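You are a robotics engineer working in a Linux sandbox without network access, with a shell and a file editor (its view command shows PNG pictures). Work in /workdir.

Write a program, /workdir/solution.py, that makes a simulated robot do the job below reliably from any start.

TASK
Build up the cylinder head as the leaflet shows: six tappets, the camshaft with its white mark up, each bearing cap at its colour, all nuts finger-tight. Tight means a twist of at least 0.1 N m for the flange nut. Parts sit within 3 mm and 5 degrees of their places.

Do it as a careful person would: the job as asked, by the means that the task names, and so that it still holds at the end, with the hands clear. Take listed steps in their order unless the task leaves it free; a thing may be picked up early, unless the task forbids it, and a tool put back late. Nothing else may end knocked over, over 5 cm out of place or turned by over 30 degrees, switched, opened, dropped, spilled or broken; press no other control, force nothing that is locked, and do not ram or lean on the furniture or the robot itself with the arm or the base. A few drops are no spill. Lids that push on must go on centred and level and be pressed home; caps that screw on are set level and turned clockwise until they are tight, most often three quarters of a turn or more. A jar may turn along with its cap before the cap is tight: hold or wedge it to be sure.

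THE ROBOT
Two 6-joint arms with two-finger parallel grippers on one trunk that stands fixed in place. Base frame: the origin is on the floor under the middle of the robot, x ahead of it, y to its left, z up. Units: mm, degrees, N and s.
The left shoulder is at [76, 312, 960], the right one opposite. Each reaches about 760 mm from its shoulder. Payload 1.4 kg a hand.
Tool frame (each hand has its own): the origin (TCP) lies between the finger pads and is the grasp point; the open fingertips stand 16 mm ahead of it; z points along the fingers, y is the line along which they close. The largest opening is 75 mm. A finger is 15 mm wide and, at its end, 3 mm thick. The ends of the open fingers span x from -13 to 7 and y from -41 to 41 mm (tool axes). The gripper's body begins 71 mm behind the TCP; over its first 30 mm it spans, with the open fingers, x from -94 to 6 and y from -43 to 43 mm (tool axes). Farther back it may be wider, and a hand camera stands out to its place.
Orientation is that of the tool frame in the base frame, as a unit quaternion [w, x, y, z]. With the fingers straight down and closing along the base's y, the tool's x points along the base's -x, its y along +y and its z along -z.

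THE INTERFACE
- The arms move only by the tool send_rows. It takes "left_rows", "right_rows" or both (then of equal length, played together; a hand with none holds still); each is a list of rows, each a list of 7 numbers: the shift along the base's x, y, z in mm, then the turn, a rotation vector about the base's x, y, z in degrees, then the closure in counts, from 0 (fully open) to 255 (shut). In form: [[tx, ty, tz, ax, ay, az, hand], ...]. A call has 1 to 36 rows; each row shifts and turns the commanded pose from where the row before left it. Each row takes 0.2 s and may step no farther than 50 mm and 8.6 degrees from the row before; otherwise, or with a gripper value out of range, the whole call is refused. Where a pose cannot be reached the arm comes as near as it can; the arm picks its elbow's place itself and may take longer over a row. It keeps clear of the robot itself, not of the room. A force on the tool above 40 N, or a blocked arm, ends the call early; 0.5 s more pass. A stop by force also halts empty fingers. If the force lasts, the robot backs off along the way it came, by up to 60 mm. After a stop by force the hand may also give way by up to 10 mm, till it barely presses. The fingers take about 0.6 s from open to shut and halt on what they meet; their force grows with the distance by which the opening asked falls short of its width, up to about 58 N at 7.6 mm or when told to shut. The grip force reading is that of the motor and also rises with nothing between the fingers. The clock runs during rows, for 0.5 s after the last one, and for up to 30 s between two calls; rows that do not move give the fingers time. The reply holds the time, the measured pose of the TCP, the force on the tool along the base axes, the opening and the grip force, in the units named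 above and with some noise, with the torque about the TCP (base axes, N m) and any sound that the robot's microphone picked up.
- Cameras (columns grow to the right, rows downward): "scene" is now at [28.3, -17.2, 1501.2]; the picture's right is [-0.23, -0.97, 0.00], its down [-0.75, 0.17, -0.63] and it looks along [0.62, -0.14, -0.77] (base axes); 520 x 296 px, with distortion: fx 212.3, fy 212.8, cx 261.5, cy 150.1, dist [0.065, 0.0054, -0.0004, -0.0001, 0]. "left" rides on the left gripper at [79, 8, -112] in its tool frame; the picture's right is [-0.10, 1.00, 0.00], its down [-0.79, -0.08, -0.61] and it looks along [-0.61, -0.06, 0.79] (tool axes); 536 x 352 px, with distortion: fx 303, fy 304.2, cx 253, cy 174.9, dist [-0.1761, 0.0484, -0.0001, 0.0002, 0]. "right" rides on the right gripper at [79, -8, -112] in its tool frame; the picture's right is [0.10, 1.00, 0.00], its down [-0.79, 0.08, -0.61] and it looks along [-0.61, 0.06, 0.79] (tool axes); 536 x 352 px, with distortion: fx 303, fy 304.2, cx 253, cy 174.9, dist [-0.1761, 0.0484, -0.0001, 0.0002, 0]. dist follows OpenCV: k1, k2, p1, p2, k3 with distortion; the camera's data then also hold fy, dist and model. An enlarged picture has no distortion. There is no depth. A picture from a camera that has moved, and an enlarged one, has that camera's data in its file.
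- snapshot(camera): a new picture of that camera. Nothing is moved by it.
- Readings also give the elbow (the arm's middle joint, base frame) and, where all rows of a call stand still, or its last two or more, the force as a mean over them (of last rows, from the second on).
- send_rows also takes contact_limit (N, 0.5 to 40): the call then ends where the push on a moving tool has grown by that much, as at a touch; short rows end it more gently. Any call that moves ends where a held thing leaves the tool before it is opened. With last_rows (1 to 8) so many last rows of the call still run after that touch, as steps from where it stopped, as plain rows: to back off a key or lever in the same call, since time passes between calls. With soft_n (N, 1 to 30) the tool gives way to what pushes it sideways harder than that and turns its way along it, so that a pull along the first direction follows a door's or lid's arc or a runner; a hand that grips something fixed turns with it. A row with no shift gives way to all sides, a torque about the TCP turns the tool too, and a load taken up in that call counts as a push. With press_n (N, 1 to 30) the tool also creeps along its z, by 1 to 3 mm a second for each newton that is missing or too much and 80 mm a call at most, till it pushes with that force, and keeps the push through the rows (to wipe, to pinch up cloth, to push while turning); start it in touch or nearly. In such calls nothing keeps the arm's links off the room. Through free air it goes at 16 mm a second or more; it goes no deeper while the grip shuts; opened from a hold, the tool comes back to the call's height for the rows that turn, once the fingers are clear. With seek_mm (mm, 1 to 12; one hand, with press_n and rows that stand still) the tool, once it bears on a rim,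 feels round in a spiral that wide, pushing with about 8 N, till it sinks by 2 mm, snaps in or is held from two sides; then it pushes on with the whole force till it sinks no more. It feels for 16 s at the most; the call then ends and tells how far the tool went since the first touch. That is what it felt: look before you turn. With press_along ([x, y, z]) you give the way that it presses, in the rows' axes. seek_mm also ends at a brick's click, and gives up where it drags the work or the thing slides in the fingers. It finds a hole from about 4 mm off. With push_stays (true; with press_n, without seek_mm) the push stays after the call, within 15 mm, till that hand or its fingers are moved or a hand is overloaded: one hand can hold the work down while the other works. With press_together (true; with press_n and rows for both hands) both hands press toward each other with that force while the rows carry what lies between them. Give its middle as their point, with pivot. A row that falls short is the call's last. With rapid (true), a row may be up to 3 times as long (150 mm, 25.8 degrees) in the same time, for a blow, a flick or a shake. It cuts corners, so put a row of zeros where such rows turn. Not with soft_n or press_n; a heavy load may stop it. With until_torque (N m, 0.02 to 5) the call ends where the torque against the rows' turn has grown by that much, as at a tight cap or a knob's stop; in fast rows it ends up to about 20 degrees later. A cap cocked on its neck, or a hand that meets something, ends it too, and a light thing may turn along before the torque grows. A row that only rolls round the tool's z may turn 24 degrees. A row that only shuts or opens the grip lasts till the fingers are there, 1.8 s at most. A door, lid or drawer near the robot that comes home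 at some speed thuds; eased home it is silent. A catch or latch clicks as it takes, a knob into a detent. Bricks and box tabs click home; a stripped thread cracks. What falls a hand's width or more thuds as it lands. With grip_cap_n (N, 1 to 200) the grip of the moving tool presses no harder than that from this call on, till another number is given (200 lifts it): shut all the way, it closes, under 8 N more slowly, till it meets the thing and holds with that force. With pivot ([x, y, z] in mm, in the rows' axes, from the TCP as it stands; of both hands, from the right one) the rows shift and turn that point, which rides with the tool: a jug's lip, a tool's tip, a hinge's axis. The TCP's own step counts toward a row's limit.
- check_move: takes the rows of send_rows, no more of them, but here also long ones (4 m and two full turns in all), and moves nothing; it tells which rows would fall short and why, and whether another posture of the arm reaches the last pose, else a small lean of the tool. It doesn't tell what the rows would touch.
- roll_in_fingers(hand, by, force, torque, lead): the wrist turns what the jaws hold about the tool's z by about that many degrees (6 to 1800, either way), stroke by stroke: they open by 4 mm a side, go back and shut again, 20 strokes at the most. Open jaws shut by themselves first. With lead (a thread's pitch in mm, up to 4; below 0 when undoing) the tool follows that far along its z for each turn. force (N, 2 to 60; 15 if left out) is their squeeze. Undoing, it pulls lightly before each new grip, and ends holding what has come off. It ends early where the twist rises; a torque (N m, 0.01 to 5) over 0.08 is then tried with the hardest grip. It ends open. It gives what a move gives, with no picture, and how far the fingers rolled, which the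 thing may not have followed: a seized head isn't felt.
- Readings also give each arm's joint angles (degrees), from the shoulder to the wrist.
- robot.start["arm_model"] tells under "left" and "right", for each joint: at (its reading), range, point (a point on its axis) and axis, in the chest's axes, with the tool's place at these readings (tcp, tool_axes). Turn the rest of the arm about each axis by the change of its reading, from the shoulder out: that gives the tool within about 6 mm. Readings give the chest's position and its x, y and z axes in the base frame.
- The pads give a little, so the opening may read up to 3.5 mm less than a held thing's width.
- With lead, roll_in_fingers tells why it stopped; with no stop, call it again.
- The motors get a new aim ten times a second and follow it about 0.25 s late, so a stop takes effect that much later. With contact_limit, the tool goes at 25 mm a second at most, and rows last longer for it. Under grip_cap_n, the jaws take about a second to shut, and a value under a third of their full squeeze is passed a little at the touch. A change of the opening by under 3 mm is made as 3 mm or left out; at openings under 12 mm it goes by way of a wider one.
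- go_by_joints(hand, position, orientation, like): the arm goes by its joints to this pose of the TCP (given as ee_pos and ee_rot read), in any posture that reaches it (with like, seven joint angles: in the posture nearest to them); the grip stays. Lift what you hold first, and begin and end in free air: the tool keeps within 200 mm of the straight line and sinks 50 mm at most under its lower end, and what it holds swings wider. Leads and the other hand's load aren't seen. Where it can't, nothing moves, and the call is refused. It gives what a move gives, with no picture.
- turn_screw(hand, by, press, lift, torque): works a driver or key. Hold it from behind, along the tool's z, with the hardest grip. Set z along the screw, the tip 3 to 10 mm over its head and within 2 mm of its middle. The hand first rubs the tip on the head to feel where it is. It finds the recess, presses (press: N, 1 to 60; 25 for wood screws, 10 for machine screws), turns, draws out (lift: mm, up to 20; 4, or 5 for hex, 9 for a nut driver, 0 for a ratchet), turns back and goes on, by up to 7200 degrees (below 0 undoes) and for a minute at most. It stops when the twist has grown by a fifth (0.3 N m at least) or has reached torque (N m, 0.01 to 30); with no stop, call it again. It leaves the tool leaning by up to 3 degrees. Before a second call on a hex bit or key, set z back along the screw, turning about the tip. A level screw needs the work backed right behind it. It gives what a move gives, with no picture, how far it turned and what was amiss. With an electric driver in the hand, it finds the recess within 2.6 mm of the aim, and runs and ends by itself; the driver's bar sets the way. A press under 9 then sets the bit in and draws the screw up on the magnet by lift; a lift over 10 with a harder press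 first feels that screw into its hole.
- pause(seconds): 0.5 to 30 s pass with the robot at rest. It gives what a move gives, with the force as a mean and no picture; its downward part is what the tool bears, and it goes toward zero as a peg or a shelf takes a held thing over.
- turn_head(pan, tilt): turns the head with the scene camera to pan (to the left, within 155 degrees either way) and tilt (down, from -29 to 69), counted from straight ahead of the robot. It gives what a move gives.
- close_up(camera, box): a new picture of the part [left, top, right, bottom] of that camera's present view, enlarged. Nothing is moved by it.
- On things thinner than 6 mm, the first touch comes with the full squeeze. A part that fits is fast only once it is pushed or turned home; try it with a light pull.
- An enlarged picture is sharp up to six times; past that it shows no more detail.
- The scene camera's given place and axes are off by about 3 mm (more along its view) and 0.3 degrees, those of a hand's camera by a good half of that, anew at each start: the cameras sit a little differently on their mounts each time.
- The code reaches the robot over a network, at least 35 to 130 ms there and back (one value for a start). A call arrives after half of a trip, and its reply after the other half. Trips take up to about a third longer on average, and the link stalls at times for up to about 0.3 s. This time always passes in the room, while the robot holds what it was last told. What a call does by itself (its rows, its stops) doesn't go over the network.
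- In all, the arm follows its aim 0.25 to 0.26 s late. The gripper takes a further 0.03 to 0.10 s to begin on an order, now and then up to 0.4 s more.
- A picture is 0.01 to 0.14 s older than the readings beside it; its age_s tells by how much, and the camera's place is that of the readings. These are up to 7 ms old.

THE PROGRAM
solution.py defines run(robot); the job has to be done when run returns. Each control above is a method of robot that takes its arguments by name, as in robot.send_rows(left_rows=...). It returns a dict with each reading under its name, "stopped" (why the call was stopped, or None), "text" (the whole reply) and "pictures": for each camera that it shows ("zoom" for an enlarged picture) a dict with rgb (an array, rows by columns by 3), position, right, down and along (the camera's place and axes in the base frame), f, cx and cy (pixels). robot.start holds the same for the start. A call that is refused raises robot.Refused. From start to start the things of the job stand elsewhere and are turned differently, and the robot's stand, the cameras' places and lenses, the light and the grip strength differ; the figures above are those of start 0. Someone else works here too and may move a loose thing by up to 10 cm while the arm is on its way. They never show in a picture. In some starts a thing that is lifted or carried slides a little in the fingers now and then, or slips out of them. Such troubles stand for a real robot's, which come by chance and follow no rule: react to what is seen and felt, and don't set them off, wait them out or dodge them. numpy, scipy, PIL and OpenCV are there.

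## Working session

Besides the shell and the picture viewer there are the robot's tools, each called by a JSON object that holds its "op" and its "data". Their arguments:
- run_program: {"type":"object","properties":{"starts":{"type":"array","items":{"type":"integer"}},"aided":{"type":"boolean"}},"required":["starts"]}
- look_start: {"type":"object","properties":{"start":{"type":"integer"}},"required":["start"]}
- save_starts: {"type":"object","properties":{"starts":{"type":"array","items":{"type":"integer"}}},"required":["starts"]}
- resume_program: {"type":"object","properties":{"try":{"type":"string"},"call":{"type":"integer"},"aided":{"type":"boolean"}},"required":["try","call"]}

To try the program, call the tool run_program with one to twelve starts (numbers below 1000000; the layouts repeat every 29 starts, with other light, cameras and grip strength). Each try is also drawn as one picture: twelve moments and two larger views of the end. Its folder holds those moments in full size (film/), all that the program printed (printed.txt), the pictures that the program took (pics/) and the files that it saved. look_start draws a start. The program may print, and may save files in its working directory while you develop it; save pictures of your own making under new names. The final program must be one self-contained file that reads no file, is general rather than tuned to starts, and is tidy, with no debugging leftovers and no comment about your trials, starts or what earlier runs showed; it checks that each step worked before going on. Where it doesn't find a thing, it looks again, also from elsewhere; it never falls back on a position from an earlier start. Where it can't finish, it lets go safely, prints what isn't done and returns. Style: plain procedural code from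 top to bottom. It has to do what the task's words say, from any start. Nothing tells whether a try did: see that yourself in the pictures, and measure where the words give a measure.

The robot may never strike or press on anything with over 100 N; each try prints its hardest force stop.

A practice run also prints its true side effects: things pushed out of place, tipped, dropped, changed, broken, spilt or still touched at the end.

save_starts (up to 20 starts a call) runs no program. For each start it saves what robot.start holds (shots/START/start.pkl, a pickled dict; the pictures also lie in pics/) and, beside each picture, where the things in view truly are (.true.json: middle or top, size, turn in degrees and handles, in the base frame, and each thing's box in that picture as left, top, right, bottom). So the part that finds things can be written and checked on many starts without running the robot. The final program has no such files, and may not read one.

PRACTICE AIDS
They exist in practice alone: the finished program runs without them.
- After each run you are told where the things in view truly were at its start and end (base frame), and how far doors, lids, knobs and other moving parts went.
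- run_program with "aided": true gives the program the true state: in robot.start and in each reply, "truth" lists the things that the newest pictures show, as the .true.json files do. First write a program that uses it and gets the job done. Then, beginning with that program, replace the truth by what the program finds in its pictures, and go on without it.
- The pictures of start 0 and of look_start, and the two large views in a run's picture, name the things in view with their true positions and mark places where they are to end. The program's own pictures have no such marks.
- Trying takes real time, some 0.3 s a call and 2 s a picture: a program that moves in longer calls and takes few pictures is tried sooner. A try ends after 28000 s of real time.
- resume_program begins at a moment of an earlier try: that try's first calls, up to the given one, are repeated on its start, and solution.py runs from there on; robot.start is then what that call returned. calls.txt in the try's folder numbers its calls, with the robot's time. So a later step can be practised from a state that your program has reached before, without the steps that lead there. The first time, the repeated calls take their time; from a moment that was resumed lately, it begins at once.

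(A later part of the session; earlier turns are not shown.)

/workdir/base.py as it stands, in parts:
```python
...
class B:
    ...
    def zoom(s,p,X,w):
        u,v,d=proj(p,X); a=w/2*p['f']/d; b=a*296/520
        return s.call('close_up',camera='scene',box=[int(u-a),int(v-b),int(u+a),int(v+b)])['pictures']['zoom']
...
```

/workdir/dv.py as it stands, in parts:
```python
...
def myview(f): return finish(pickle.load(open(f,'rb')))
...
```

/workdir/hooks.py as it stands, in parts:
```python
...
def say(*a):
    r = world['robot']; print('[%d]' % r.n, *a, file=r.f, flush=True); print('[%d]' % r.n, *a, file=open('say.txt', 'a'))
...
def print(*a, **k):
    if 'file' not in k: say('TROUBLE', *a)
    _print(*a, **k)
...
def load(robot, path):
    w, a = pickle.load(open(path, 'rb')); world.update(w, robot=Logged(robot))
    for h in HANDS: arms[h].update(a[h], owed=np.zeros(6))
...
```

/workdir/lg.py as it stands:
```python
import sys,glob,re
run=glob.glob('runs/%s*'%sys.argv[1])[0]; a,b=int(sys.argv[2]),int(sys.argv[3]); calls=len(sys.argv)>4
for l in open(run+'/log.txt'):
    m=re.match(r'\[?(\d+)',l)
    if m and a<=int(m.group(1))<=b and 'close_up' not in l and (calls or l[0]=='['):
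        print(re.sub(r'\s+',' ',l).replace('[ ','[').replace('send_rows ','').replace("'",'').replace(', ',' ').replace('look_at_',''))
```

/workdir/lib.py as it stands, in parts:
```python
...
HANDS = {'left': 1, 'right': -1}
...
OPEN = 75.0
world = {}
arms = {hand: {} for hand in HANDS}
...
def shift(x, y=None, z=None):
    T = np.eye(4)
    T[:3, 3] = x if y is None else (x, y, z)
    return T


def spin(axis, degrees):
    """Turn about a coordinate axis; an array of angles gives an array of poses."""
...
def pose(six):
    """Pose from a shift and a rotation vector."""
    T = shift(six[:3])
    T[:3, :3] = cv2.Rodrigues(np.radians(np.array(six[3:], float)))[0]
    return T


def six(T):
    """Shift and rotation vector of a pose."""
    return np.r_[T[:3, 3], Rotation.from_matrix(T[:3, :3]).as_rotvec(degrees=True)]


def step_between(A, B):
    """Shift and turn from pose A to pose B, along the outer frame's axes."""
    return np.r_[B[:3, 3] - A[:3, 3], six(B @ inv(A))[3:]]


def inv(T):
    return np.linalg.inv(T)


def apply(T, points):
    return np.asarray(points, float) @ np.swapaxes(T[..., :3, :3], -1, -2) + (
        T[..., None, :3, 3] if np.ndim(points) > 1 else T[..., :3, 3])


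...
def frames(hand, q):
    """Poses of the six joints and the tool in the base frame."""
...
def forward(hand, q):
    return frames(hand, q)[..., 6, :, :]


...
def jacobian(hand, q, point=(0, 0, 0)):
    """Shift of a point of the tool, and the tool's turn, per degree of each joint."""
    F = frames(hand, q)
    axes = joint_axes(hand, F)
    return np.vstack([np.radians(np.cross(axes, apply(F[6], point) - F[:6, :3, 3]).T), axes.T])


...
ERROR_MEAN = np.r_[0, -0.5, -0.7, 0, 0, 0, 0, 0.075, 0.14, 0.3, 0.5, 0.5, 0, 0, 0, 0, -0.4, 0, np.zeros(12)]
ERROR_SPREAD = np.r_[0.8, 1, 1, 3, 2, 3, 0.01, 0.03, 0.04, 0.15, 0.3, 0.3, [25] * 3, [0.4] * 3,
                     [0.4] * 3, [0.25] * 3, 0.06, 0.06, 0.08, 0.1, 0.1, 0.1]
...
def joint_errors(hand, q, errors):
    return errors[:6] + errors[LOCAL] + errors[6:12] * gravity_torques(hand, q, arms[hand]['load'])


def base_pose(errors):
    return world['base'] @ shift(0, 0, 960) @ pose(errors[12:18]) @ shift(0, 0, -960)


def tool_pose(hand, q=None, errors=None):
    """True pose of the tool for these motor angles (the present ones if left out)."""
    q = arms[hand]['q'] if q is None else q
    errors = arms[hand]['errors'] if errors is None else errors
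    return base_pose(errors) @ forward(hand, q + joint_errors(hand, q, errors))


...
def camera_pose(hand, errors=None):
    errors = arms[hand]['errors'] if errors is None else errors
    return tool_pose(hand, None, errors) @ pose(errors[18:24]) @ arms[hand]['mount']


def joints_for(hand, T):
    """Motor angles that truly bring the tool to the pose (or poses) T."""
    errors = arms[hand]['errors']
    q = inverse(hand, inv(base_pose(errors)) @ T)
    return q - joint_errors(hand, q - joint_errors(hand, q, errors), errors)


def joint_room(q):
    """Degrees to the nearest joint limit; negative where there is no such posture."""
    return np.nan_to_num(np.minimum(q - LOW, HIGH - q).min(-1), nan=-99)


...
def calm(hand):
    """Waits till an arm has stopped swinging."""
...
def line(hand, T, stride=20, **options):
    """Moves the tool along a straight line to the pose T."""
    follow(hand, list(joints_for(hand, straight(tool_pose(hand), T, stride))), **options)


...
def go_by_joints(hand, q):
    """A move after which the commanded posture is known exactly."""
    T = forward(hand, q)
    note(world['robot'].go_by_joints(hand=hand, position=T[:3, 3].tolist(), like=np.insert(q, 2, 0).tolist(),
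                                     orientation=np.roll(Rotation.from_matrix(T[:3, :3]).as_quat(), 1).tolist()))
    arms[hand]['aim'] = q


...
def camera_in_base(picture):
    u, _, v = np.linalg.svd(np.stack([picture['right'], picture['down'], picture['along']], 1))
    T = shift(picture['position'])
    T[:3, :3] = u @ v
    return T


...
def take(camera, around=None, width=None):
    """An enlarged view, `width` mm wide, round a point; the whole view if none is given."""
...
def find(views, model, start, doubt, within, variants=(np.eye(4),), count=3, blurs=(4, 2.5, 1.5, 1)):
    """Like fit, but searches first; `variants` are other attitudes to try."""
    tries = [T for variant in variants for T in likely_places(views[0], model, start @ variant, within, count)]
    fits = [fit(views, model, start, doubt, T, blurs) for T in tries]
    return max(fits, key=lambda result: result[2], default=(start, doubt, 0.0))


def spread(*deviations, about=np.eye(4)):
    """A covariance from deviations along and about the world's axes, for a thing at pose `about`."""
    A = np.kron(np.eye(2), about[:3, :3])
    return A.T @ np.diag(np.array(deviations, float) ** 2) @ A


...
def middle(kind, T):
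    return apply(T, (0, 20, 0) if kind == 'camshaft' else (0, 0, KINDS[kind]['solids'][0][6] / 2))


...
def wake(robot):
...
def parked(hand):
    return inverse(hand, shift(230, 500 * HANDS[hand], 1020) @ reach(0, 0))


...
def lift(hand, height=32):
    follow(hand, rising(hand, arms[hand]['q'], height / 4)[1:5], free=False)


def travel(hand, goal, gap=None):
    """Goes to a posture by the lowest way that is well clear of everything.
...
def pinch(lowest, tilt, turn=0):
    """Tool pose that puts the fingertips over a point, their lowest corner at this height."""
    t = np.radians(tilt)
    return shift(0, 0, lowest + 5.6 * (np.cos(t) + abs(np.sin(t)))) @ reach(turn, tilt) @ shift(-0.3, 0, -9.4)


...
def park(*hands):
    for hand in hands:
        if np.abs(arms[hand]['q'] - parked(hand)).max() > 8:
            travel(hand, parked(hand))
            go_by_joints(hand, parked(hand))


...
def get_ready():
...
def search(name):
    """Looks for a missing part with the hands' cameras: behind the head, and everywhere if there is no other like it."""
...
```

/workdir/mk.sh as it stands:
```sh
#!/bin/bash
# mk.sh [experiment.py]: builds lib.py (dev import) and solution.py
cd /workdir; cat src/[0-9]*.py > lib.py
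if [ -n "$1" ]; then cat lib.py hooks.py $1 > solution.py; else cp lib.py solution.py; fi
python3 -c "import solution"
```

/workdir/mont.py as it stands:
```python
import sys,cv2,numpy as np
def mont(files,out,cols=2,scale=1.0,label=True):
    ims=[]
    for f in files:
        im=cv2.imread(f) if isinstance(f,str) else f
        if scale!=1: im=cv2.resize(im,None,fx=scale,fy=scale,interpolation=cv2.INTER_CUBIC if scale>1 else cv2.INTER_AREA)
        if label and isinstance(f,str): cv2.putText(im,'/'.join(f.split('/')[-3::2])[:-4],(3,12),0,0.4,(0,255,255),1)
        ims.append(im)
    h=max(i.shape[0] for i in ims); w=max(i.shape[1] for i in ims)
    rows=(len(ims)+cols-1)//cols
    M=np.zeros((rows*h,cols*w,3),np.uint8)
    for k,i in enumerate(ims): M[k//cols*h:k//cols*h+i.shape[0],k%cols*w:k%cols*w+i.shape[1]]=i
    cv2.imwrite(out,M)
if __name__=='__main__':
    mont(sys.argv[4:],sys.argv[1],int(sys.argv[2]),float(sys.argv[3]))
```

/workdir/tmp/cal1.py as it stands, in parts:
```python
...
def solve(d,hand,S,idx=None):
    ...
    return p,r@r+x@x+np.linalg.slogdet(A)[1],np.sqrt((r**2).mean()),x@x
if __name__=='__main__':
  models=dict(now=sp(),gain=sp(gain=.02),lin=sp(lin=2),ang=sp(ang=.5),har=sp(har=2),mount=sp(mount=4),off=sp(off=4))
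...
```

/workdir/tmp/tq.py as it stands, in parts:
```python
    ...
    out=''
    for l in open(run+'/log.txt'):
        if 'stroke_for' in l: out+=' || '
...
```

View /workdir/tmp/a.png

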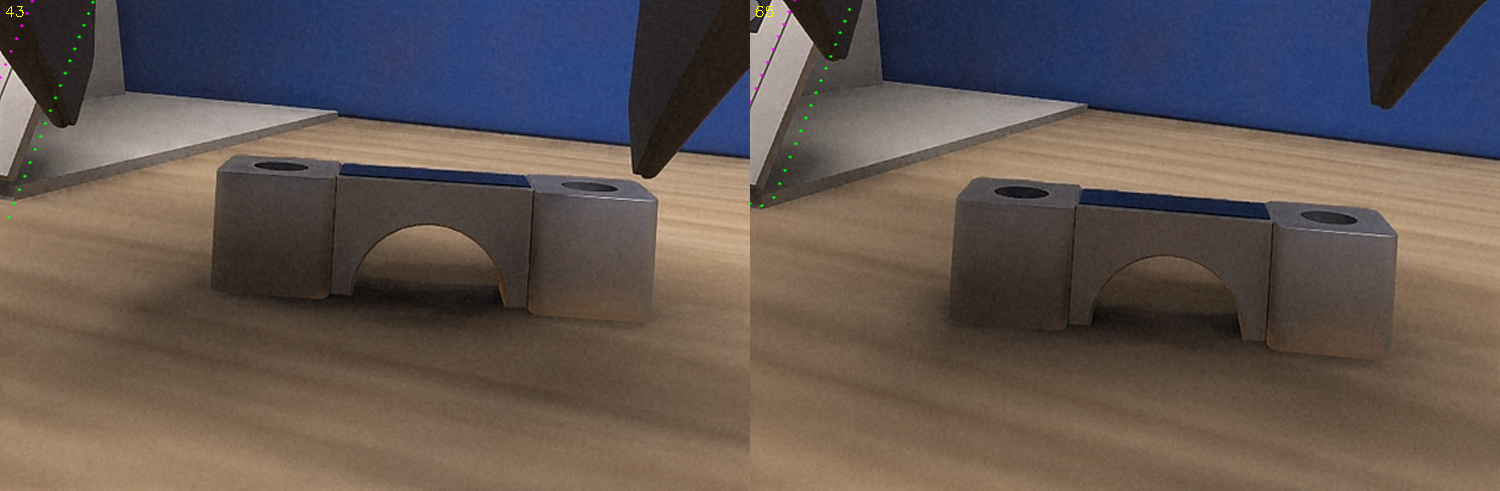

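```bash
cd /workdir; C=250 N=120 ./py lg.py 059_start225 78 86 c; python3 - <<'E'
import pickle
s=pickle.load(open('shots/22/start.pkl','rb'))
for j in s['arm_model']['right']['joints'] if 'joints' in s['arm_model']['right'] else s['arm_model']['right'].items(): print(j)
E
```

```text
[78] recognise {camshaft: [] cap: [[201 -231]] tappet: [] nut: []} [207. 73. 4.] 
[78] route ===== blue cap [201. -231.] -> [0. 0.] right az 20 tilt 55 via [-172. 5.] cost 50 RESCUE 
[78] route ===== blue cap [201. -231.] -> [0. -80.] right az 20 tilt 55 via [-172. 5.] cost 85 
79 {right_rows: 19} t 106.9 ([728.0 -231.8 798.9] [1.9 0.7 1.3] [-0.01 0.05 0.03] 74.9 0.0 [3 79 0 28 27 77 -10]) [stops so far: 3 stopped in row 19 (right hand): the arm was blocked; the commanded pose is now the measured one] 
80 go_by_joints {hand: right position: [733.2375428278061 -225.9970639180587 809.8129582779002] like: [3.628165795858995 76.50457947445192 0.0 32.13758463870737 23.03628105579345 76.66172715426005 -9.564846226986642] orientation: [0.41147068206467413
81 pause {seconds: 4} t 112.3 [stops so far: 3] 
82 pause {seconds: 0.5} t 113.4 [stops so far: 3] 
83 {right_rows: 5} t 115.0 ([723.0 -232.0 771.0] [-7.2 -1.3 0.7] [0.06 0.05 0.04] 74.9 0.0 [3 77 0 38 18 77 -10]) [stops so far: 3] 
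[84] lie_of cap 84 [201. -231. -88.] 0.57 0 
[84] look_at True 0.69 [215.19 -233.28 -85.45] lean 1 cpu 3 
[84] TROUBLE At the blue cap: the right arm cannot reach that far 
85 {right_rows: 1} t 118.7 ([723.4 -232.1 771.1] [-7.5 -1.0 1.1] [0.01 0.08 0.0] 74.9 0.1 [3 77 0 38 18 77 -10]) [stops so far: 3] 
[85] set_fingers 74.9 
86 {right_rows: 5} t 120.3 ([724.2 -233.3 817.0] [4.5 0.3 -0.4] [0.03 -0.06 -0.03] 74.9 0.3 [3 74 0 35 25 77 -10]) [stops so far: 3] 
('at', [43.8, 17.15, 0.0, 74.8, 88.2, 89.94, 43.25])
('range', [[-148.0, 173.0], [-88.0, 118.0], [0.0, 0.0], [2.0, 175.0], [-88.0, 88.0], [2.0, 178.0], [-118.0, 118.0]])
('point', [[60.0, -300.0, -40.9], [74.4, -286.1, 0.0], [74.4, -286.1, 0.0], [130.6, -232.3, 252.3], [308.8, -61.4, 303.9], [337.2, -34.2, 229.8], [308.6, -61.6, 194.6]])
('axis', [[0.0, 0.0, 1.0], [-0.6921, 0.7218, 0.0], [0.0, 0.0, 0.0], [-0.6921, 0.7218, 0.0], [-0.6921, 0.7218, 0.0], [-0.7218, -0.6921, 0.0026], [-0.0027, -0.001, -1.0]])
('slides', [False, False, False, False, False, False, False])
('tcp', [264.2, -62.1, 63.7])
('tool_axes', [[-1.0, -0.0095, 0.0027], [-0.0095, 1.0, -0.001], [-0.0027, -0.001, -1.0]])
```

View /workdir/runs/059_start225/film/04_83s.png

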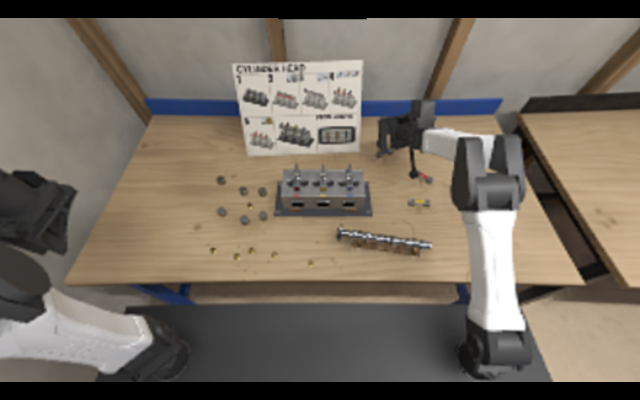

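```bash
cd /workdir; cat > tmp/t24.py <<'E'
from dv import *
j=json.load(open('runs/059_start225/pics/004_zoom.json')); P=camera_in_base(j); print(P, j['f'],j['cx'],j['cy'])
s=json.load(open('runs/059_start225/pics/000_scene.json')); print({k:s[k] for k in ('f','cx','cy','dist')})
im=cv2.imread('runs/059_start225/film/04_83s.png'); print(im.shape); im=cv2.resize(im,None,fx=2,fy=2,interpolation=cv2.INTER_CUBIC)
K=np.array([[s['f'],0,s['cx']],[0,s['fy'],s['cy']],[0,0,1]])
def px(p):
    uv=cv2.projectPoints(apply(inv(P),np.array(p,float)),np.zeros(3),np.zeros(3),K,np.array(s['dist']))[0][:,0]
    return (uv*640/520+(0,18))*2
for h,q,c in (('right',[3.7,76.6,31.8,23,76.6,-9.6],(0,255,0)),('left',parked('left'),(0,255,255))):
    F=frames(h,np.array(q,float)); u=px(F[:,:3,3]); print(F[:,:3,3])
    cv2.polylines(im,[u.astype('i4')],False,c,1)
    for a in u: cv2.circle(im,tuple(a.astype(int)),4,c,-1)
for a in px([(726,-232,750),(610,-351,750),(503,-317,750)]): cv2.circle(im,tuple(a.astype(int)),3,(255,0,255),-1)
cv2.imwrite('tmp/a.png',im)
E
./py tmp/t24.py
```

```text
[[  -0.     -0.84    0.55   24.1 ]
 [  -1.      0.     -0.     -0.  ]
 [  -0.     -0.55   -0.84 1493.3 ]
 [   0.      0.      0.      1.  ]] 222.3 261.1 149.3
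{'f': 215.7, 'cx': 261.5, 'cy': 150.1, 'dist': [0.065, 0.0054, -0.0004, -0.0001, 0]}
(400, 640, 3)
[[  60.   -300.    960.  ]
 [  79.96 -298.71  960.  ]
 [ 336.24 -282.14 1021.18]
 [ 587.13 -265.91 1000.78]
 [ 642.52 -262.33  951.84]
 [ 667.69 -252.5   929.13]
 [ 734.23 -224.93  811.19]]
[[  60.    300.    960.  ]
 [  74.61  313.66  960.  ]
 [  91.74  329.67 1222.96]
 [ 274.    500.   1260.3 ]
 [ 274.    500.   1186.3 ]
 [ 274.    500.   1151.  ]
 [ 230.    500.   1020.  ]]
```

View /workdir/tmp/a.png

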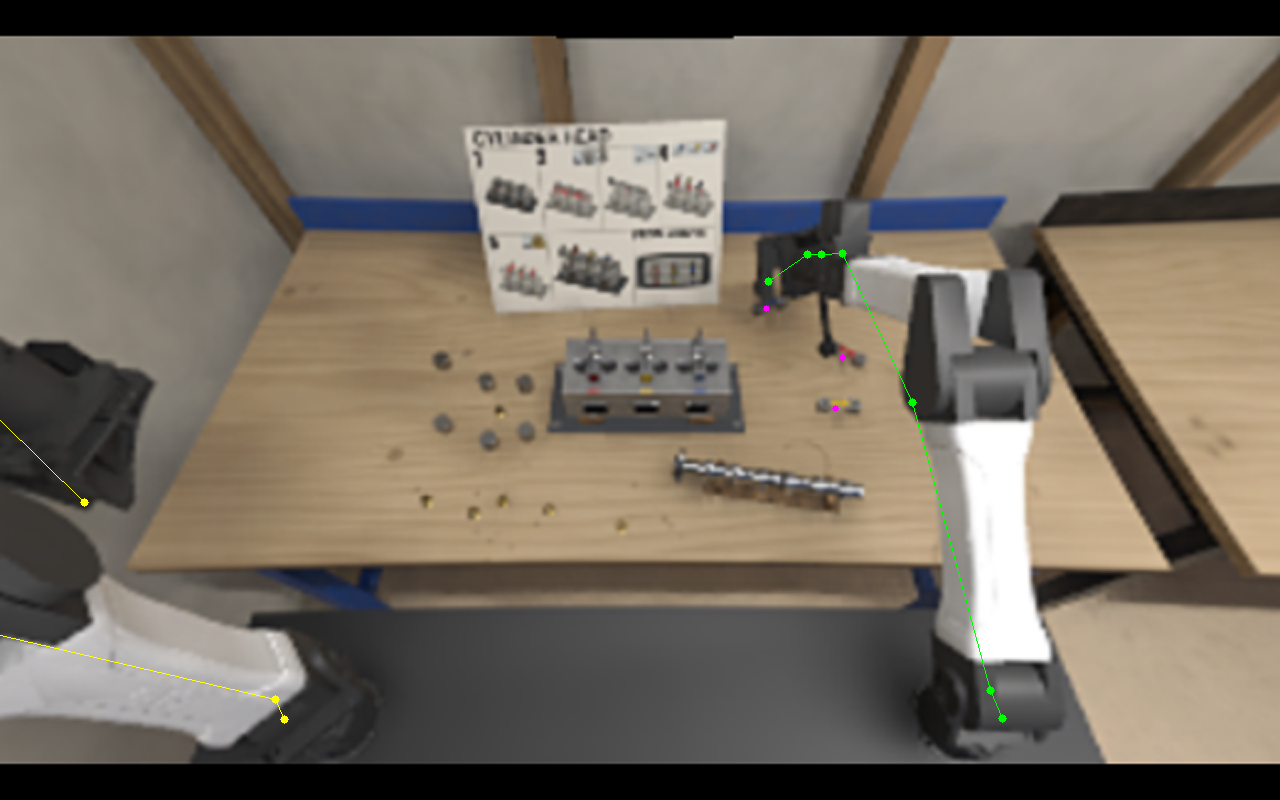

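```bash
cd /workdir; cat > tmp/t24.py <<'E'
from dv import *
import re
def frames_of(run):
    j=json.load(open(sorted(glob.glob(run+'/pics/*zoom.json'))[0])); P=camera_in_base(j)
    s=json.load(open(run+'/pics/000_scene.json'))
    K=np.array([[s['f'],0,s['cx']],[0,s['fy'],s['cy']],[0,0,1]])
    px=lambda p:(cv2.projectPoints(apply(inv(P),np.array(p,float)),np.zeros(3),np.zeros(3),K,np.array(s['dist']))[0][:,0]*640/520+(0,18))
    log=[]
    for l in open(run+'/log.txt'):
        m=re.match(r"\d+ (send_rows|go_by_joints) \{'(?:hand': ')?(left|right).* t ([\d.]+) \(.*\[([-\d, ]+)\]\)",l)
        if m: log.append((float(m[3]),m[2],np.delete(eval(m[4]),2)))
    for f in sorted(glob.glob(run+'/film/*.png')):
        t=float(re.search(r'_(\d+)s',f[-10:])[1]); im=cv2.imread(f); out=[]
        for h in HANDS:
            qs=[q for tt,hh,q in log if hh==h and tt<=t+.6]
            if not qs: continue
            u=px(frames(h,qs[-1].astype(float))[:,:3,3]); out.append(qs[-1])
            cv2.polylines(im,[u.astype('i4')],False,(0,255,0),1)
            for a in u: cv2.circle(im,tuple(a.astype(int)),2,(0,255,0),-1)
        cv2.putText(im,'%s %d %s'%(run[5:],t,out[-1][1:4] if out else ''),(4,14),0,.5,(0,255,255),1)
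        yield t,out,im
if __name__=='__main__':
    ims=[]
    for run in ('runs/059_start225',):
        for t,out,im in frames_of(run):
            print(t,out)
            if out and out[-1][1]>15 and out[-1][0]>-40: ims.append(im[:,260:])
    mont(ims[:6],'tmp/a.png',3)
E
./py tmp/t24.py
```

```text
0.0 []
17.0 [array([ 27,  37,  65,  55,  76, -27]), array([-42,   6,  90,  84,  91, -40])]
34.0 [array([-43,   4,  91,  85,  90, -43]), array([ 26,  47,  52,  65,  77, -32])]
59.0 [array([-43,   4,  91,  85,  90, -43]), array([  3,  78,  39,  16,  79, -10])]
83.0 [array([-43,   4,  91,  85,  90, -43]), array([  4,  78,  30,  25,  77, -10])]
107.0 [array([-43,   4,  91,  85,  90, -43]), array([  3,  79,  28,  27,  77, -10])]
127.0 [array([-43,   4,  91,  85,  90, -43]), array([-43,   4,  92,  85,  90, -43])]
153.0 [array([-43,   5,  90,  85,  90, -43]), array([-43,   4,  91,  85,  90, -44])]
186.0 [array([-11,  14, 121,  49,  70,  81]), array([-43,   5,  90,  85,  90, -43])]
239.0 [array([-43,   5,  90,  85,  90, -43]), array([ -8,  21, 110,  59,  72,  80])]
284.0 [array([-43,   5,  90,  85,  90, -43]), array([-10,  66,  56,  37,  64, -44])]
326.0 [array([-43,   5,  90,  85,  90, -43]), array([-43,   5,  90,  85,  90, -43])]
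```

View /workdir/tmp/a.png

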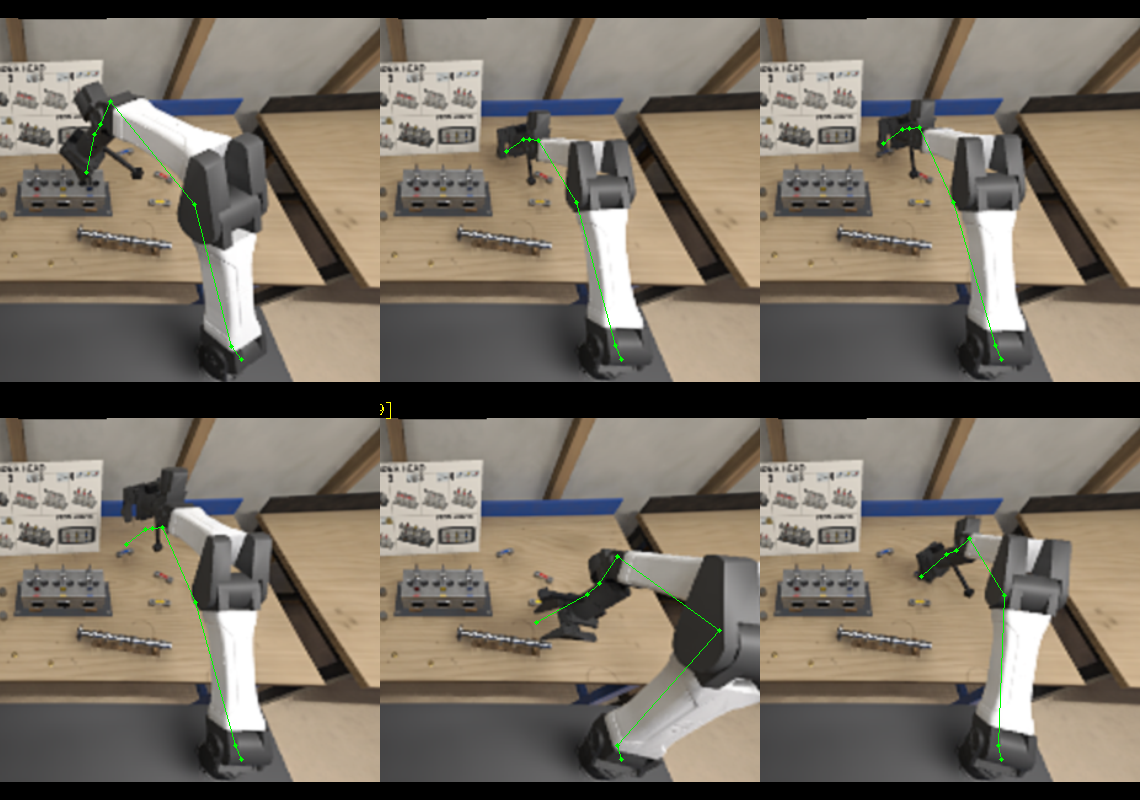

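```bash
cd /workdir; cat > exp_q.py <<'E'
def run(robot):
    wake(robot); get_ready()
    hand='right'; arm=arms[hand]
    p=[p for p in world['parts'] if p['name']=='blue cap'][0]; P=p['pose'].copy()
    def goal(back,tilt=50): return shift(P[:3,3])@shift(-back,0,0)@spin(2,15)@pinch(48,tilt)
    travel(hand,joints_for(hand,goal(110)),OPEN)
    for back in (110,80,60,45,35,28,22,17,13,10,22,45,80):
        q=joints_for(hand,goal(back))
        if joint_room(q)<0: continue
        assert tool_pose(hand,q)[2,3]>-50
        try: line(hand,goal(back),4,rest=3)
        except Trouble as e: print(e); go_by_joints(hand,q)
        calm(hand); calm(hand)
        v=take(hand,middle('cap',P),130)
        best=max([find([v],cap_model,shift(dx,0,dz)@P,spread(15,15,15,3,3,6),6) for dx in (0,8,16) for dz in (0,-7)],key=lambda r:r[2])
        say('PROBE',back,arm['q'].round(1),round(best[2],2),step_between(P,best[0]).round(1),world['robot'].last['right_elbow'],world['robot'].last['right_ee_pos'])
        world['robot'].snapshot(camera='scene')
        if back==10 or back==22:
            for d in (10,20,30,45):
                r=world['robot'].check_move(right_rows=[[d,0,0,0,0,0,0]]); say('CHECK',d,r['text'][:300].replace('\n',' | '))
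    lift(hand); park(hand)
E
./mk.sh exp_q.py
```

```text
(no output)
```

{"op": "run_program", "data": {"starts": [225]}}

```text
start 225: the program ran to its end; ended at 121 s after 122 calls; force stops 0; side effects: none; picture: runs/060_start225/film.png
truly, at the start (base frame, mm): bucket tappet middle [451.0, 192.0, 752.0], turned 42.0 degrees; bucket tappet middle [436.0, 248.0, 752.0], turned -58.0 degrees; bucket tappet middle [466.0, 326.0, 752.0], turned -142.0 degrees; bucket tappet middle [545.0, 206.0, 752.0], turned 158.0 degrees; bucket tappet middle [549.0, 270.0, 752.0], turned -77.0 degrees; bucket tappet middle [593.0, 354.0, 752.0], turned -56.0 degrees; camshaft middle [360.0, -175.0, 775.0], turned -99.0 degrees; red-marked bearing cap middle [610.0, -351.0, 749.0], turned -35.0 degrees; yellow-marked bearing cap middle [503.0, -317.0, 749.0], turned -4.0 degrees; blue-marked bearing cap middle [726.0, -232.0, 749.0], turned 20.0 degrees; flange nut middle [324.0, 144.0, 745.0], turned -29.0 degrees; flange nut middle [320.0, 255.0, 745.0], turned 154.0 degrees; flange nut middle [339.0, 327.0, 745.0], turned -6.0 degrees; flange nut middle [298.0, 36.0, 745.0], turned -62.0 degrees; flange nut middle [496.0, 244.0, 745.0], turned 45.0 degrees; flange nut middle [338.0, 215.0, 745.0], turned -7.0 degrees
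truly, at the end (base frame, mm): bucket tappet middle [451.0, 192.0, 752.0], turned 42.0 degrees; bucket tappet middle [436.0, 248.0, 752.0], turned -58.0 degrees; bucket tappet middle [466.0, 326.0, 752.0], turned -142.0 degrees; bucket tappet middle [545.0, 206.0, 752.0], turned 158.0 degrees; bucket tappet middle [549.0, 270.0, 752.0], turned -77.0 degrees; bucket tappet middle [593.0, 354.0, 752.0], turned -56.0 degrees; camshaft middle [360.0, -175.0, 775.0], turned -99.0 degrees; red-marked bearing cap middle [610.0, -351.0, 749.0], turned -35.0 degrees; yellow-marked bearing cap middle [503.0, -317.0, 749.0], turned -4.0 degrees; blue-marked bearing cap middle [726.0, -232.0, 749.0], turned 20.0 degrees; flange nut middle [324.0, 144.0, 745.0], turned -29.0 degrees; flange nut middle [320.0, 255.0, 745.0], turned 154.0 degrees; flange nut middle [339.0, 327.0, 745.0], turned -6.0 degrees; flange nut middle [298.0, 36.0, 745.0], turned -62.0 degrees; flange nut middle [338.0, 215.0, 745.0], turned -7.0 degrees
```

```bash
cd /workdir; grep "PROBE\|CHECK\|TROUBLE" runs/060_start225/say.txt | cut -c1-330; grep -n "stopped in" runs/060_start225/log.txt | cut -c1-200
```

```text
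[41] PROBE 110 [ 5.5 48.6 89.3 -0.4 83.3 -7. ] 0.7 [ 3.  -1.6 -6.9 -0.2 -0.9  0.1] [276.9, -279.9, 1134.1] [612.8, -234.1, 786.5]
[46] PROBE 80 [ 5.4 54.6 77.5  5.2 83.3 -7. ] 0.69 [ 2.9 -2.2 -7.1 -0.3 -0.7 -0.1] [293.9, -277.9, 1113.1] [644.3, -232.0, 787.3]
[51] PROBE 60 [ 4.9 59.7 67.7  9.8 83.1 -7.2] 0.7 [ 2.5 -2.4 -7.2  0.1 -0.6  0.7] [307.1, -279.0, 1093.1] [666.9, -234.4, 786.6]
[56] PROBE 45 [ 4.9 63.6 59.4 14.1 82.9 -7.5] 0.69 [ 3.3 -2.6 -7.  -0.1 -0.4  0.2] [316.1, -279.1, 1077.1] [682.4, -233.2, 788.5]
[61] PROBE 35 [ 4.9 66.9 53.3 16.7 82.8 -7.5] 0.68 [ 4.3 -2.7 -7.1 -0.2 -0.2  0.1] [322.0, -278.2, 1064.1] [693.5, -232.3, 788.0]
[66] PROBE 28 [ 4.8 69.3 48.5 18.9 82.8 -7.2] 0.69 [ 6.2 -2.6 -6.7 -0.3 -0.3  0. ] [326.0, -277.9, 1053.0] [700.8, -232.5, 787.4]
[71] PROBE 22 [ 4.8 71.9 42.5 21.4 82.8 -7.6] 0.68 [ 7.4 -2.4 -6.6 -0.4 -0.3 -0.5] [329.9, -277.8, 1042.0] [711.1, -232.2, 793.1]
[73] CHECK 10 every row is in reach
[74] CHECK 20 right hand would fall short: row 1 (row 1: the arm is stretched; short by 4.0 mm and 0.0 degrees; no clear posture reaches the last pose from here; it does with the tool turned by [4.0, -14.0, 0.0] degrees about the base axes)
[75] CHECK 30 right hand would fall short: row 1 (row 1: the arm is stretched; short by 14.0 mm and 0.0 degrees; no clear posture reaches the last pose from here; it does with the tool turned by [8.0, -29.0, 0.0] degrees about the base axes)
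[76] CHECK 45 right hand would fall short: row 1 (row 1: the arm is stretched; short by 29.0 mm and 0.0 degrees; no clear posture reaches the last pose from here; it does with the tool turned by [8.0, -29.0, 0.0] degrees about the base axes)
[80] PROBE 17 [ 4.7 74.4 37.6 24.  82.7 -7.4] 0.69 [10.1 -2.4 -6.4 -0.4 -0.3 -0.4] [333.0, -278.3, 1031.1] [715.6, -231.8, 792.4]
[86] PROBE 13 [ 4.7 79.4 30.1 29.4 82.7 -7.6] 0.7 [20.8 -1.3 -5.8  0.2 -0.5  0.7] [339.1, -277.9, 1008.1] [711.4, -233.2, 773.3]
[92] PROBE 10 [ 4.7 83.5 24.6 31.9 82.7 -7.6] 0.71 [39.6  0.2 -6.   0.2 -0.8  1.3] [341.0, -277.0, 990.0] [711.6, -231.8, 759.7]
[94] CHECK 10 right hand would fall short: row 1 (row 1: the arm is stretched; short by 6.0 mm and 0.0 degrees; no clear posture reaches the last pose from here; it does with the tool turned by [4.0, -15.0, 0.0] degrees about the base axes)
[95] CHECK 20 right hand would fall short: row 1 (row 1: the arm is stretched; short by 17.0 mm and 0.0 degrees; no clear posture reaches the last pose from here; it does with the tool turned by [8.0, -29.0, 0.0] degrees about the base axes)
[96] CHECK 30 right hand would fall short: row 1 (row 1: the arm is stretched; short by 27.0 mm and 0.0 degrees; no clear posture reaches the last pose from here; it does with the tool turned by [8.0, -29.0, 0.0] degrees about the base axes)
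[97] CHECK 45 right hand would fall short: row 1 (row 1: the arm is stretched; short by 42.0 mm and 0.0 degrees; no clear posture reaches the last pose from here; it does with the tool turned by [8.0, -29.0, 0.0] degrees about the base axes)
[103] PROBE 22 [ 4.7 69.3 44.8 20.8 82.7 -7.5] 0.65 [ 7.6 -2.4 -6.4 -0.6 -0.6 -0.8] [325.9, -277.9, 1053.1] [710.7, -231.2, 808.2]
[105] CHECK 10 every row is in reach
[106] CHECK 20 every row is in reach
[107] CHECK 30 right hand would fall short: row 1 (row 1: the arm is stretched; short by 12.0 mm and 0.0 degrees; no clear posture reaches the last pose from here; it does with the tool turned by [8.0, -29.0, 0.0] degrees about the base axes)
[108] CHECK 45 right hand would fall short: row 1 (row 1: the arm is stretched; short by 27.0 mm and 0.0 degrees; no clear posture reaches the last pose from here; it does with the tool turned by [8.0, -29.0, 0.0] degrees about the base axes)
[112] PROBE 45 [ 4.7 64.8 58.9 14.1 82.8 -7.5] 0.69 [ 3.  -2.4 -6.3  0.1 -0.6  0.8] [318.1, -277.8, 1071.9] [681.3, -232.7, 779.6]
[117] PROBE 80 [ 4.9 55.3 76.8  5.7 83.  -7. ] 0.69 [ 2.6 -1.7 -6.7 -0.2 -0.9 -0. ] [295.9, -279.0, 1110.0] [643.9, -233.9, 783.2]
```

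```bash
cd /workdir
cat > tmp/t25.py <<'E'
from dv import *
from scipy.optimize import least_squares
import os
w,a=pickle.load(open('runs/059_start225/states/0036.pkl','rb')); world.update(w); world['parts']=[]
for h in HANDS: arms[h].update(a[h])
hand='right'; arm=arms[hand]; obs=[]
cap=shift(201,-232,-88)@spin(2,110)
if os.path.exists('tmp/obs225.pkl'): obs=pickle.load(open('tmp/obs225.pkl','rb'))
else:
  L=[('059',n,head_model,np.eye(4),0) for n in (29,33,113,147,155,177)]+[('059',114,cap_model,cap,0)]+[('059',n,cap_model,cap,14) for n in (65,45,84)]+[('059',163,cap_model,shift(85,-351,-88)@spin(2,55),0)]
  L+=[('060',n,cap_model,cap,d) for n,d in ((41,3),(46,3),(51,3),(56,3),(61,4),(66,6),(71,7),(80,10),(86,21),(92,39),(103,7),(112,3),(117,3))]
  for r,n,model,T0,d in L:
    v=myview('runs/%s_start225/my/%04d.pkl'%(r,n)); arm['q']=v['q']; v['pose']=camera_pose(hand) if n==29 else v['pose']
    S=shift(d,-2,-7)@T0 if d else T0
    T,cov,s=find([v],model,S,spread(10,10,10,3,3,3),8,[np.eye(4)])
    if model is cap_model: cov=cov+spread(.7,.7,.3,.1,.1,.5)
    obs.append((n,v['q'],inv(v['pose'])@T,T0,np.linalg.cholesky(inv(cov+spread(.5,.5,.5,.2,.2,.2))).T))
  pickle.dump(obs,open('tmp/obs225.pkl','wb'))
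def cam(e,x,q,mode):
    qq=q+joint_errors(hand,q,e); J=jacobian(hand,q if mode[1]=='m' else qq)
    J=np.vstack([np.degrees(J[:3])/1000,J[3:]*(1 if mode[0]!='w' else x[4])]); c=x[:3]/1000
    d=np.degrees(J.T@np.linalg.solve(J@J.T+x[3]**2*np.eye(6),np.r_[c,0,0,0]))
    return base_pose(e)@forward(hand,qq+d)@pose(e[18:24])@arm['mount']
def res(p,prior,mode,show=False):
    e,x=p[:30],p[30:]; out=[]
    for n,q,M,T0,L in obs:
        m=six(inv(T0)@cam(e,x,q,mode)@M); out.append(L@m)
        if show: print(' ',n,q[2].round(),m.round(1),round(np.linalg.norm(L@m),1))
    return np.r_[np.concatenate(out),(e-ERROR_MEAN)/prior,x[:3]/25,x[3]/.1,(x[4]-.5)/1]
for mode,ch in (('um',{12:3,13:3,14:3}),('ut',{12:3,13:3,14:3}),('wm',{12:3,13:3,14:3}),('um',{})):
    prior=ERROR_SPREAD.copy(); prior[24:]=.01
    for k,x in ch.items(): prior[k]=x
    e=arm['errors'].copy(); e[12:15]=0
    r=least_squares(res,np.r_[e,-25,0,0,.01,.5],args=(prior,mode)); print(mode,ch,round(2*r.cost),r.x[:18],r.x[30:33],r.x[33:]*1000)
    if mode=='um' and ch: res(r.x,prior,mode,True)
E
N=80 ./py tmp/t25.py
```

```text
um {12: 3, 13: 3, 14: 3} 126 [-0.43 -0.1   0.02 -7.4  -1.37  1.15 -0.    0.02  0.12  0.35  0.42  0.5   2.78 -1.44 -1.26 -0.59 -0.84  0.12] [-30.06  -4.32   4.88] [ 11.98 500.  ]
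  29 80.0 [ 1.  -1.   0.3 -0.1  0.5 -0.2] 3.7
  33 52.0 [-0.6  0.5  0.1 -0.3  0.4 -0.1] 2.7
  113 82.0 [ 0.7 -0.6  0.1 -0.1  0.1 -0. ] 1.7
  147 110.0 [-0.3  1.1 -0.9 -1.2  0.2  0.1] 1.4
  155 110.0 [-0.8 -0.2 -0.2 -0.2  0.4 -0. ] 2.4
  177 64.0 [-0.6 -0.   0.8  0.   0.3  0. ] 2.0
  114 82.0 [-0.  -0.8 -0.1 -0.6  0.3 -0.7] 2.1
  65 37.0 [-0.9 -1.1 -0.4 -0.3  0.   0.2] 2.0
  45 39.0 [-0.6 -1.6 -0.2 -0.3  0.2 -0.2] 2.3
  84 38.0 [-0.6 -2.   0.4 -0.4  0.  -0. ] 2.7
  163 55.0 [-0.6  1.   0.8 -0.   0.3 -0.4] 2.2
  41 89.0 [ 0.6  0.1  0.  -0.6  0.2 -0.1] 2.0
  46 77.0 [ 0.2  0.1 -0.2 -0.4  0.2 -0.3] 1.5
  51 68.0 [ 0.3  0.4 -0.4 -0.5 -0.2  0.5] 1.9
  56 59.0 [ 0.2  0.1 -0.3 -0.2 -0.   0. ] 0.8
  61 53.0 [ 0.   0.  -0.5 -0.1  0.  -0.1] 0.8
  66 49.0 [-0.2 -0.6 -0.2 -0.1  0.1 -0.1] 0.8
  71 43.0 [ 0.5  0.5 -0.4 -0.1  0.2 -0.6] 1.4
  80 38.0 [ 0.5  1.5 -0.5 -0.1  0.2 -0.6] 2.2
  86 30.0 [ 0.7  2.2 -0.  -0.5 -0.3  0.5] 2.8
  92 25.0 [-0.2 -0.5  0.  -0.7 -0.2  1.1] 2.2
  103 45.0 [ 0.2 -1.2 -0.4 -0.3  0.4 -0.9] 1.9
  112 59.0 [ 0.4  0.4  0.5 -0.6 -0.1  0.5] 1.9
  117 77.0 [ 0.8  0.1  0.3 -0.7  0.2 -0.2] 2.2
ut {12: 3, 13: 3, 14: 3} 132 [-0.36 -0.09 -0.29 -7.31 -1.45  1.21  0.    0.01  0.12  0.35  0.5   0.5   2.31 -1.6  -1.58 -0.7  -0.53  0.09] [-30.57  -4.53   5.18] [ 11.9 500. ]
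wm {12: 3, 13: 3, 14: 3} 122 [-0.41 -0.   -0.01 -7.41 -1.35  1.13  0.    0.02  0.12  0.37  0.41  0.5   2.43 -1.75 -0.46 -0.57 -0.85  0.09] [-29.68  -3.81   3.84] [ 10.49 341.04]
um {} 123 [-0.2  -0.29  0.1  -7.35 -1.36  1.21  0.    0.03  0.12  0.35  0.42  0.5   5.05 -6.25 -3.34 -0.65 -0.87 -0.05] [-30.92   0.35   5.95] [ 12.22 500.  ]
```

```bash
cd /workdir
cat > tmp/t26.py <<'E'
from dv import *
rows={}
for r in sorted(glob.glob('runs/04[0-9]*/states')+glob.glob('runs/05*/states')):
    fs=sorted(glob.glob(r+'/*.pkl'))
    if not fs: continue
    w,a=pickle.load(open(fs[-1],'rb')); s=int(r.split('start')[1].split('/')[0])
    rows[s%29,s]=' '.join('%s pitch %5.1f c %4.0f %4.0f %4.0f |'%(h[0],a[h]['errors'][1:4].sum(),*a[h]['errors'][12:15]) for h in HANDS)
for k in sorted(rows): print(k,rows[k])
E
./py tmp/t26.py
```

```text
(0, 145) l pitch   0.9 c   10   -5  -10 | r pitch   0.9 c    9   -4  -12 |
(0, 174) l pitch   0.9 c    8   -2   -5 | r pitch   0.8 c    7    0   -2 |
(1, 146) l pitch   1.6 c    9    1   -6 | r pitch  -1.8 c   -4   -1   -2 |
(2, 2) l pitch  -0.6 c    5    0    1 | r pitch  -1.9 c   -3    2   -0 |
(3, 148) l pitch   2.6 c   -0   -2   -3 | r pitch   3.1 c    6   -5   -2 |
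(3, 177) l pitch   2.3 c    5   -4   -5 | r pitch   3.3 c   10   -6   -9 |
(6, 151) l pitch   2.2 c   13    0   -4 | r pitch  -4.1 c   -9   -2   -3 |
(6, 180) l pitch   1.4 c   10    6   -7 | r pitch  -4.4 c  -18    0   -1 |
(7, 181) l pitch  -1.0 c    2   -4   -2 | r pitch  -1.5 c   -5    2    1 |
(9, 183) l pitch   0.9 c    8   -3   -3 | r pitch  -0.1 c    3   -1   -1 |
(11, 156) l pitch  -2.0 c   -7   -1   -0 | r pitch   1.5 c    4   -1   -0 |
(12, 12) l pitch   1.2 c    8    3   -7 | r pitch  -1.1 c   -0   -1   -7 |
(15, 160) l pitch   1.2 c    1   -4   -0 | r pitch  -0.2 c   -9    1    1 |
(15, 189) l pitch   1.1 c    2   -1   -2 | r pitch  -0.0 c   -5    3    1 |
(19, 164) l pitch   1.2 c    6    1   -5 | r pitch   1.0 c    3    1   -1 |
(20, 20) l pitch   0.7 c    6   -3    1 | r pitch  -2.0 c    0    3    3 |
(21, 195) l pitch   0.2 c    2   -0   -5 | r pitch   2.4 c   13   -1  -10 |
(22, 167) l pitch   0.9 c    6   -3   -5 | r pitch  -7.5 c  -34   -0   -6 |
(22, 196) l pitch   1.1 c    5   -3   -9 | r pitch  -7.7 c  -36   -1  -14 |
(22, 225) l pitch  -0.2 c    5   -6    1 | r pitch  -8.0 c  -30   -0  -10 |
```

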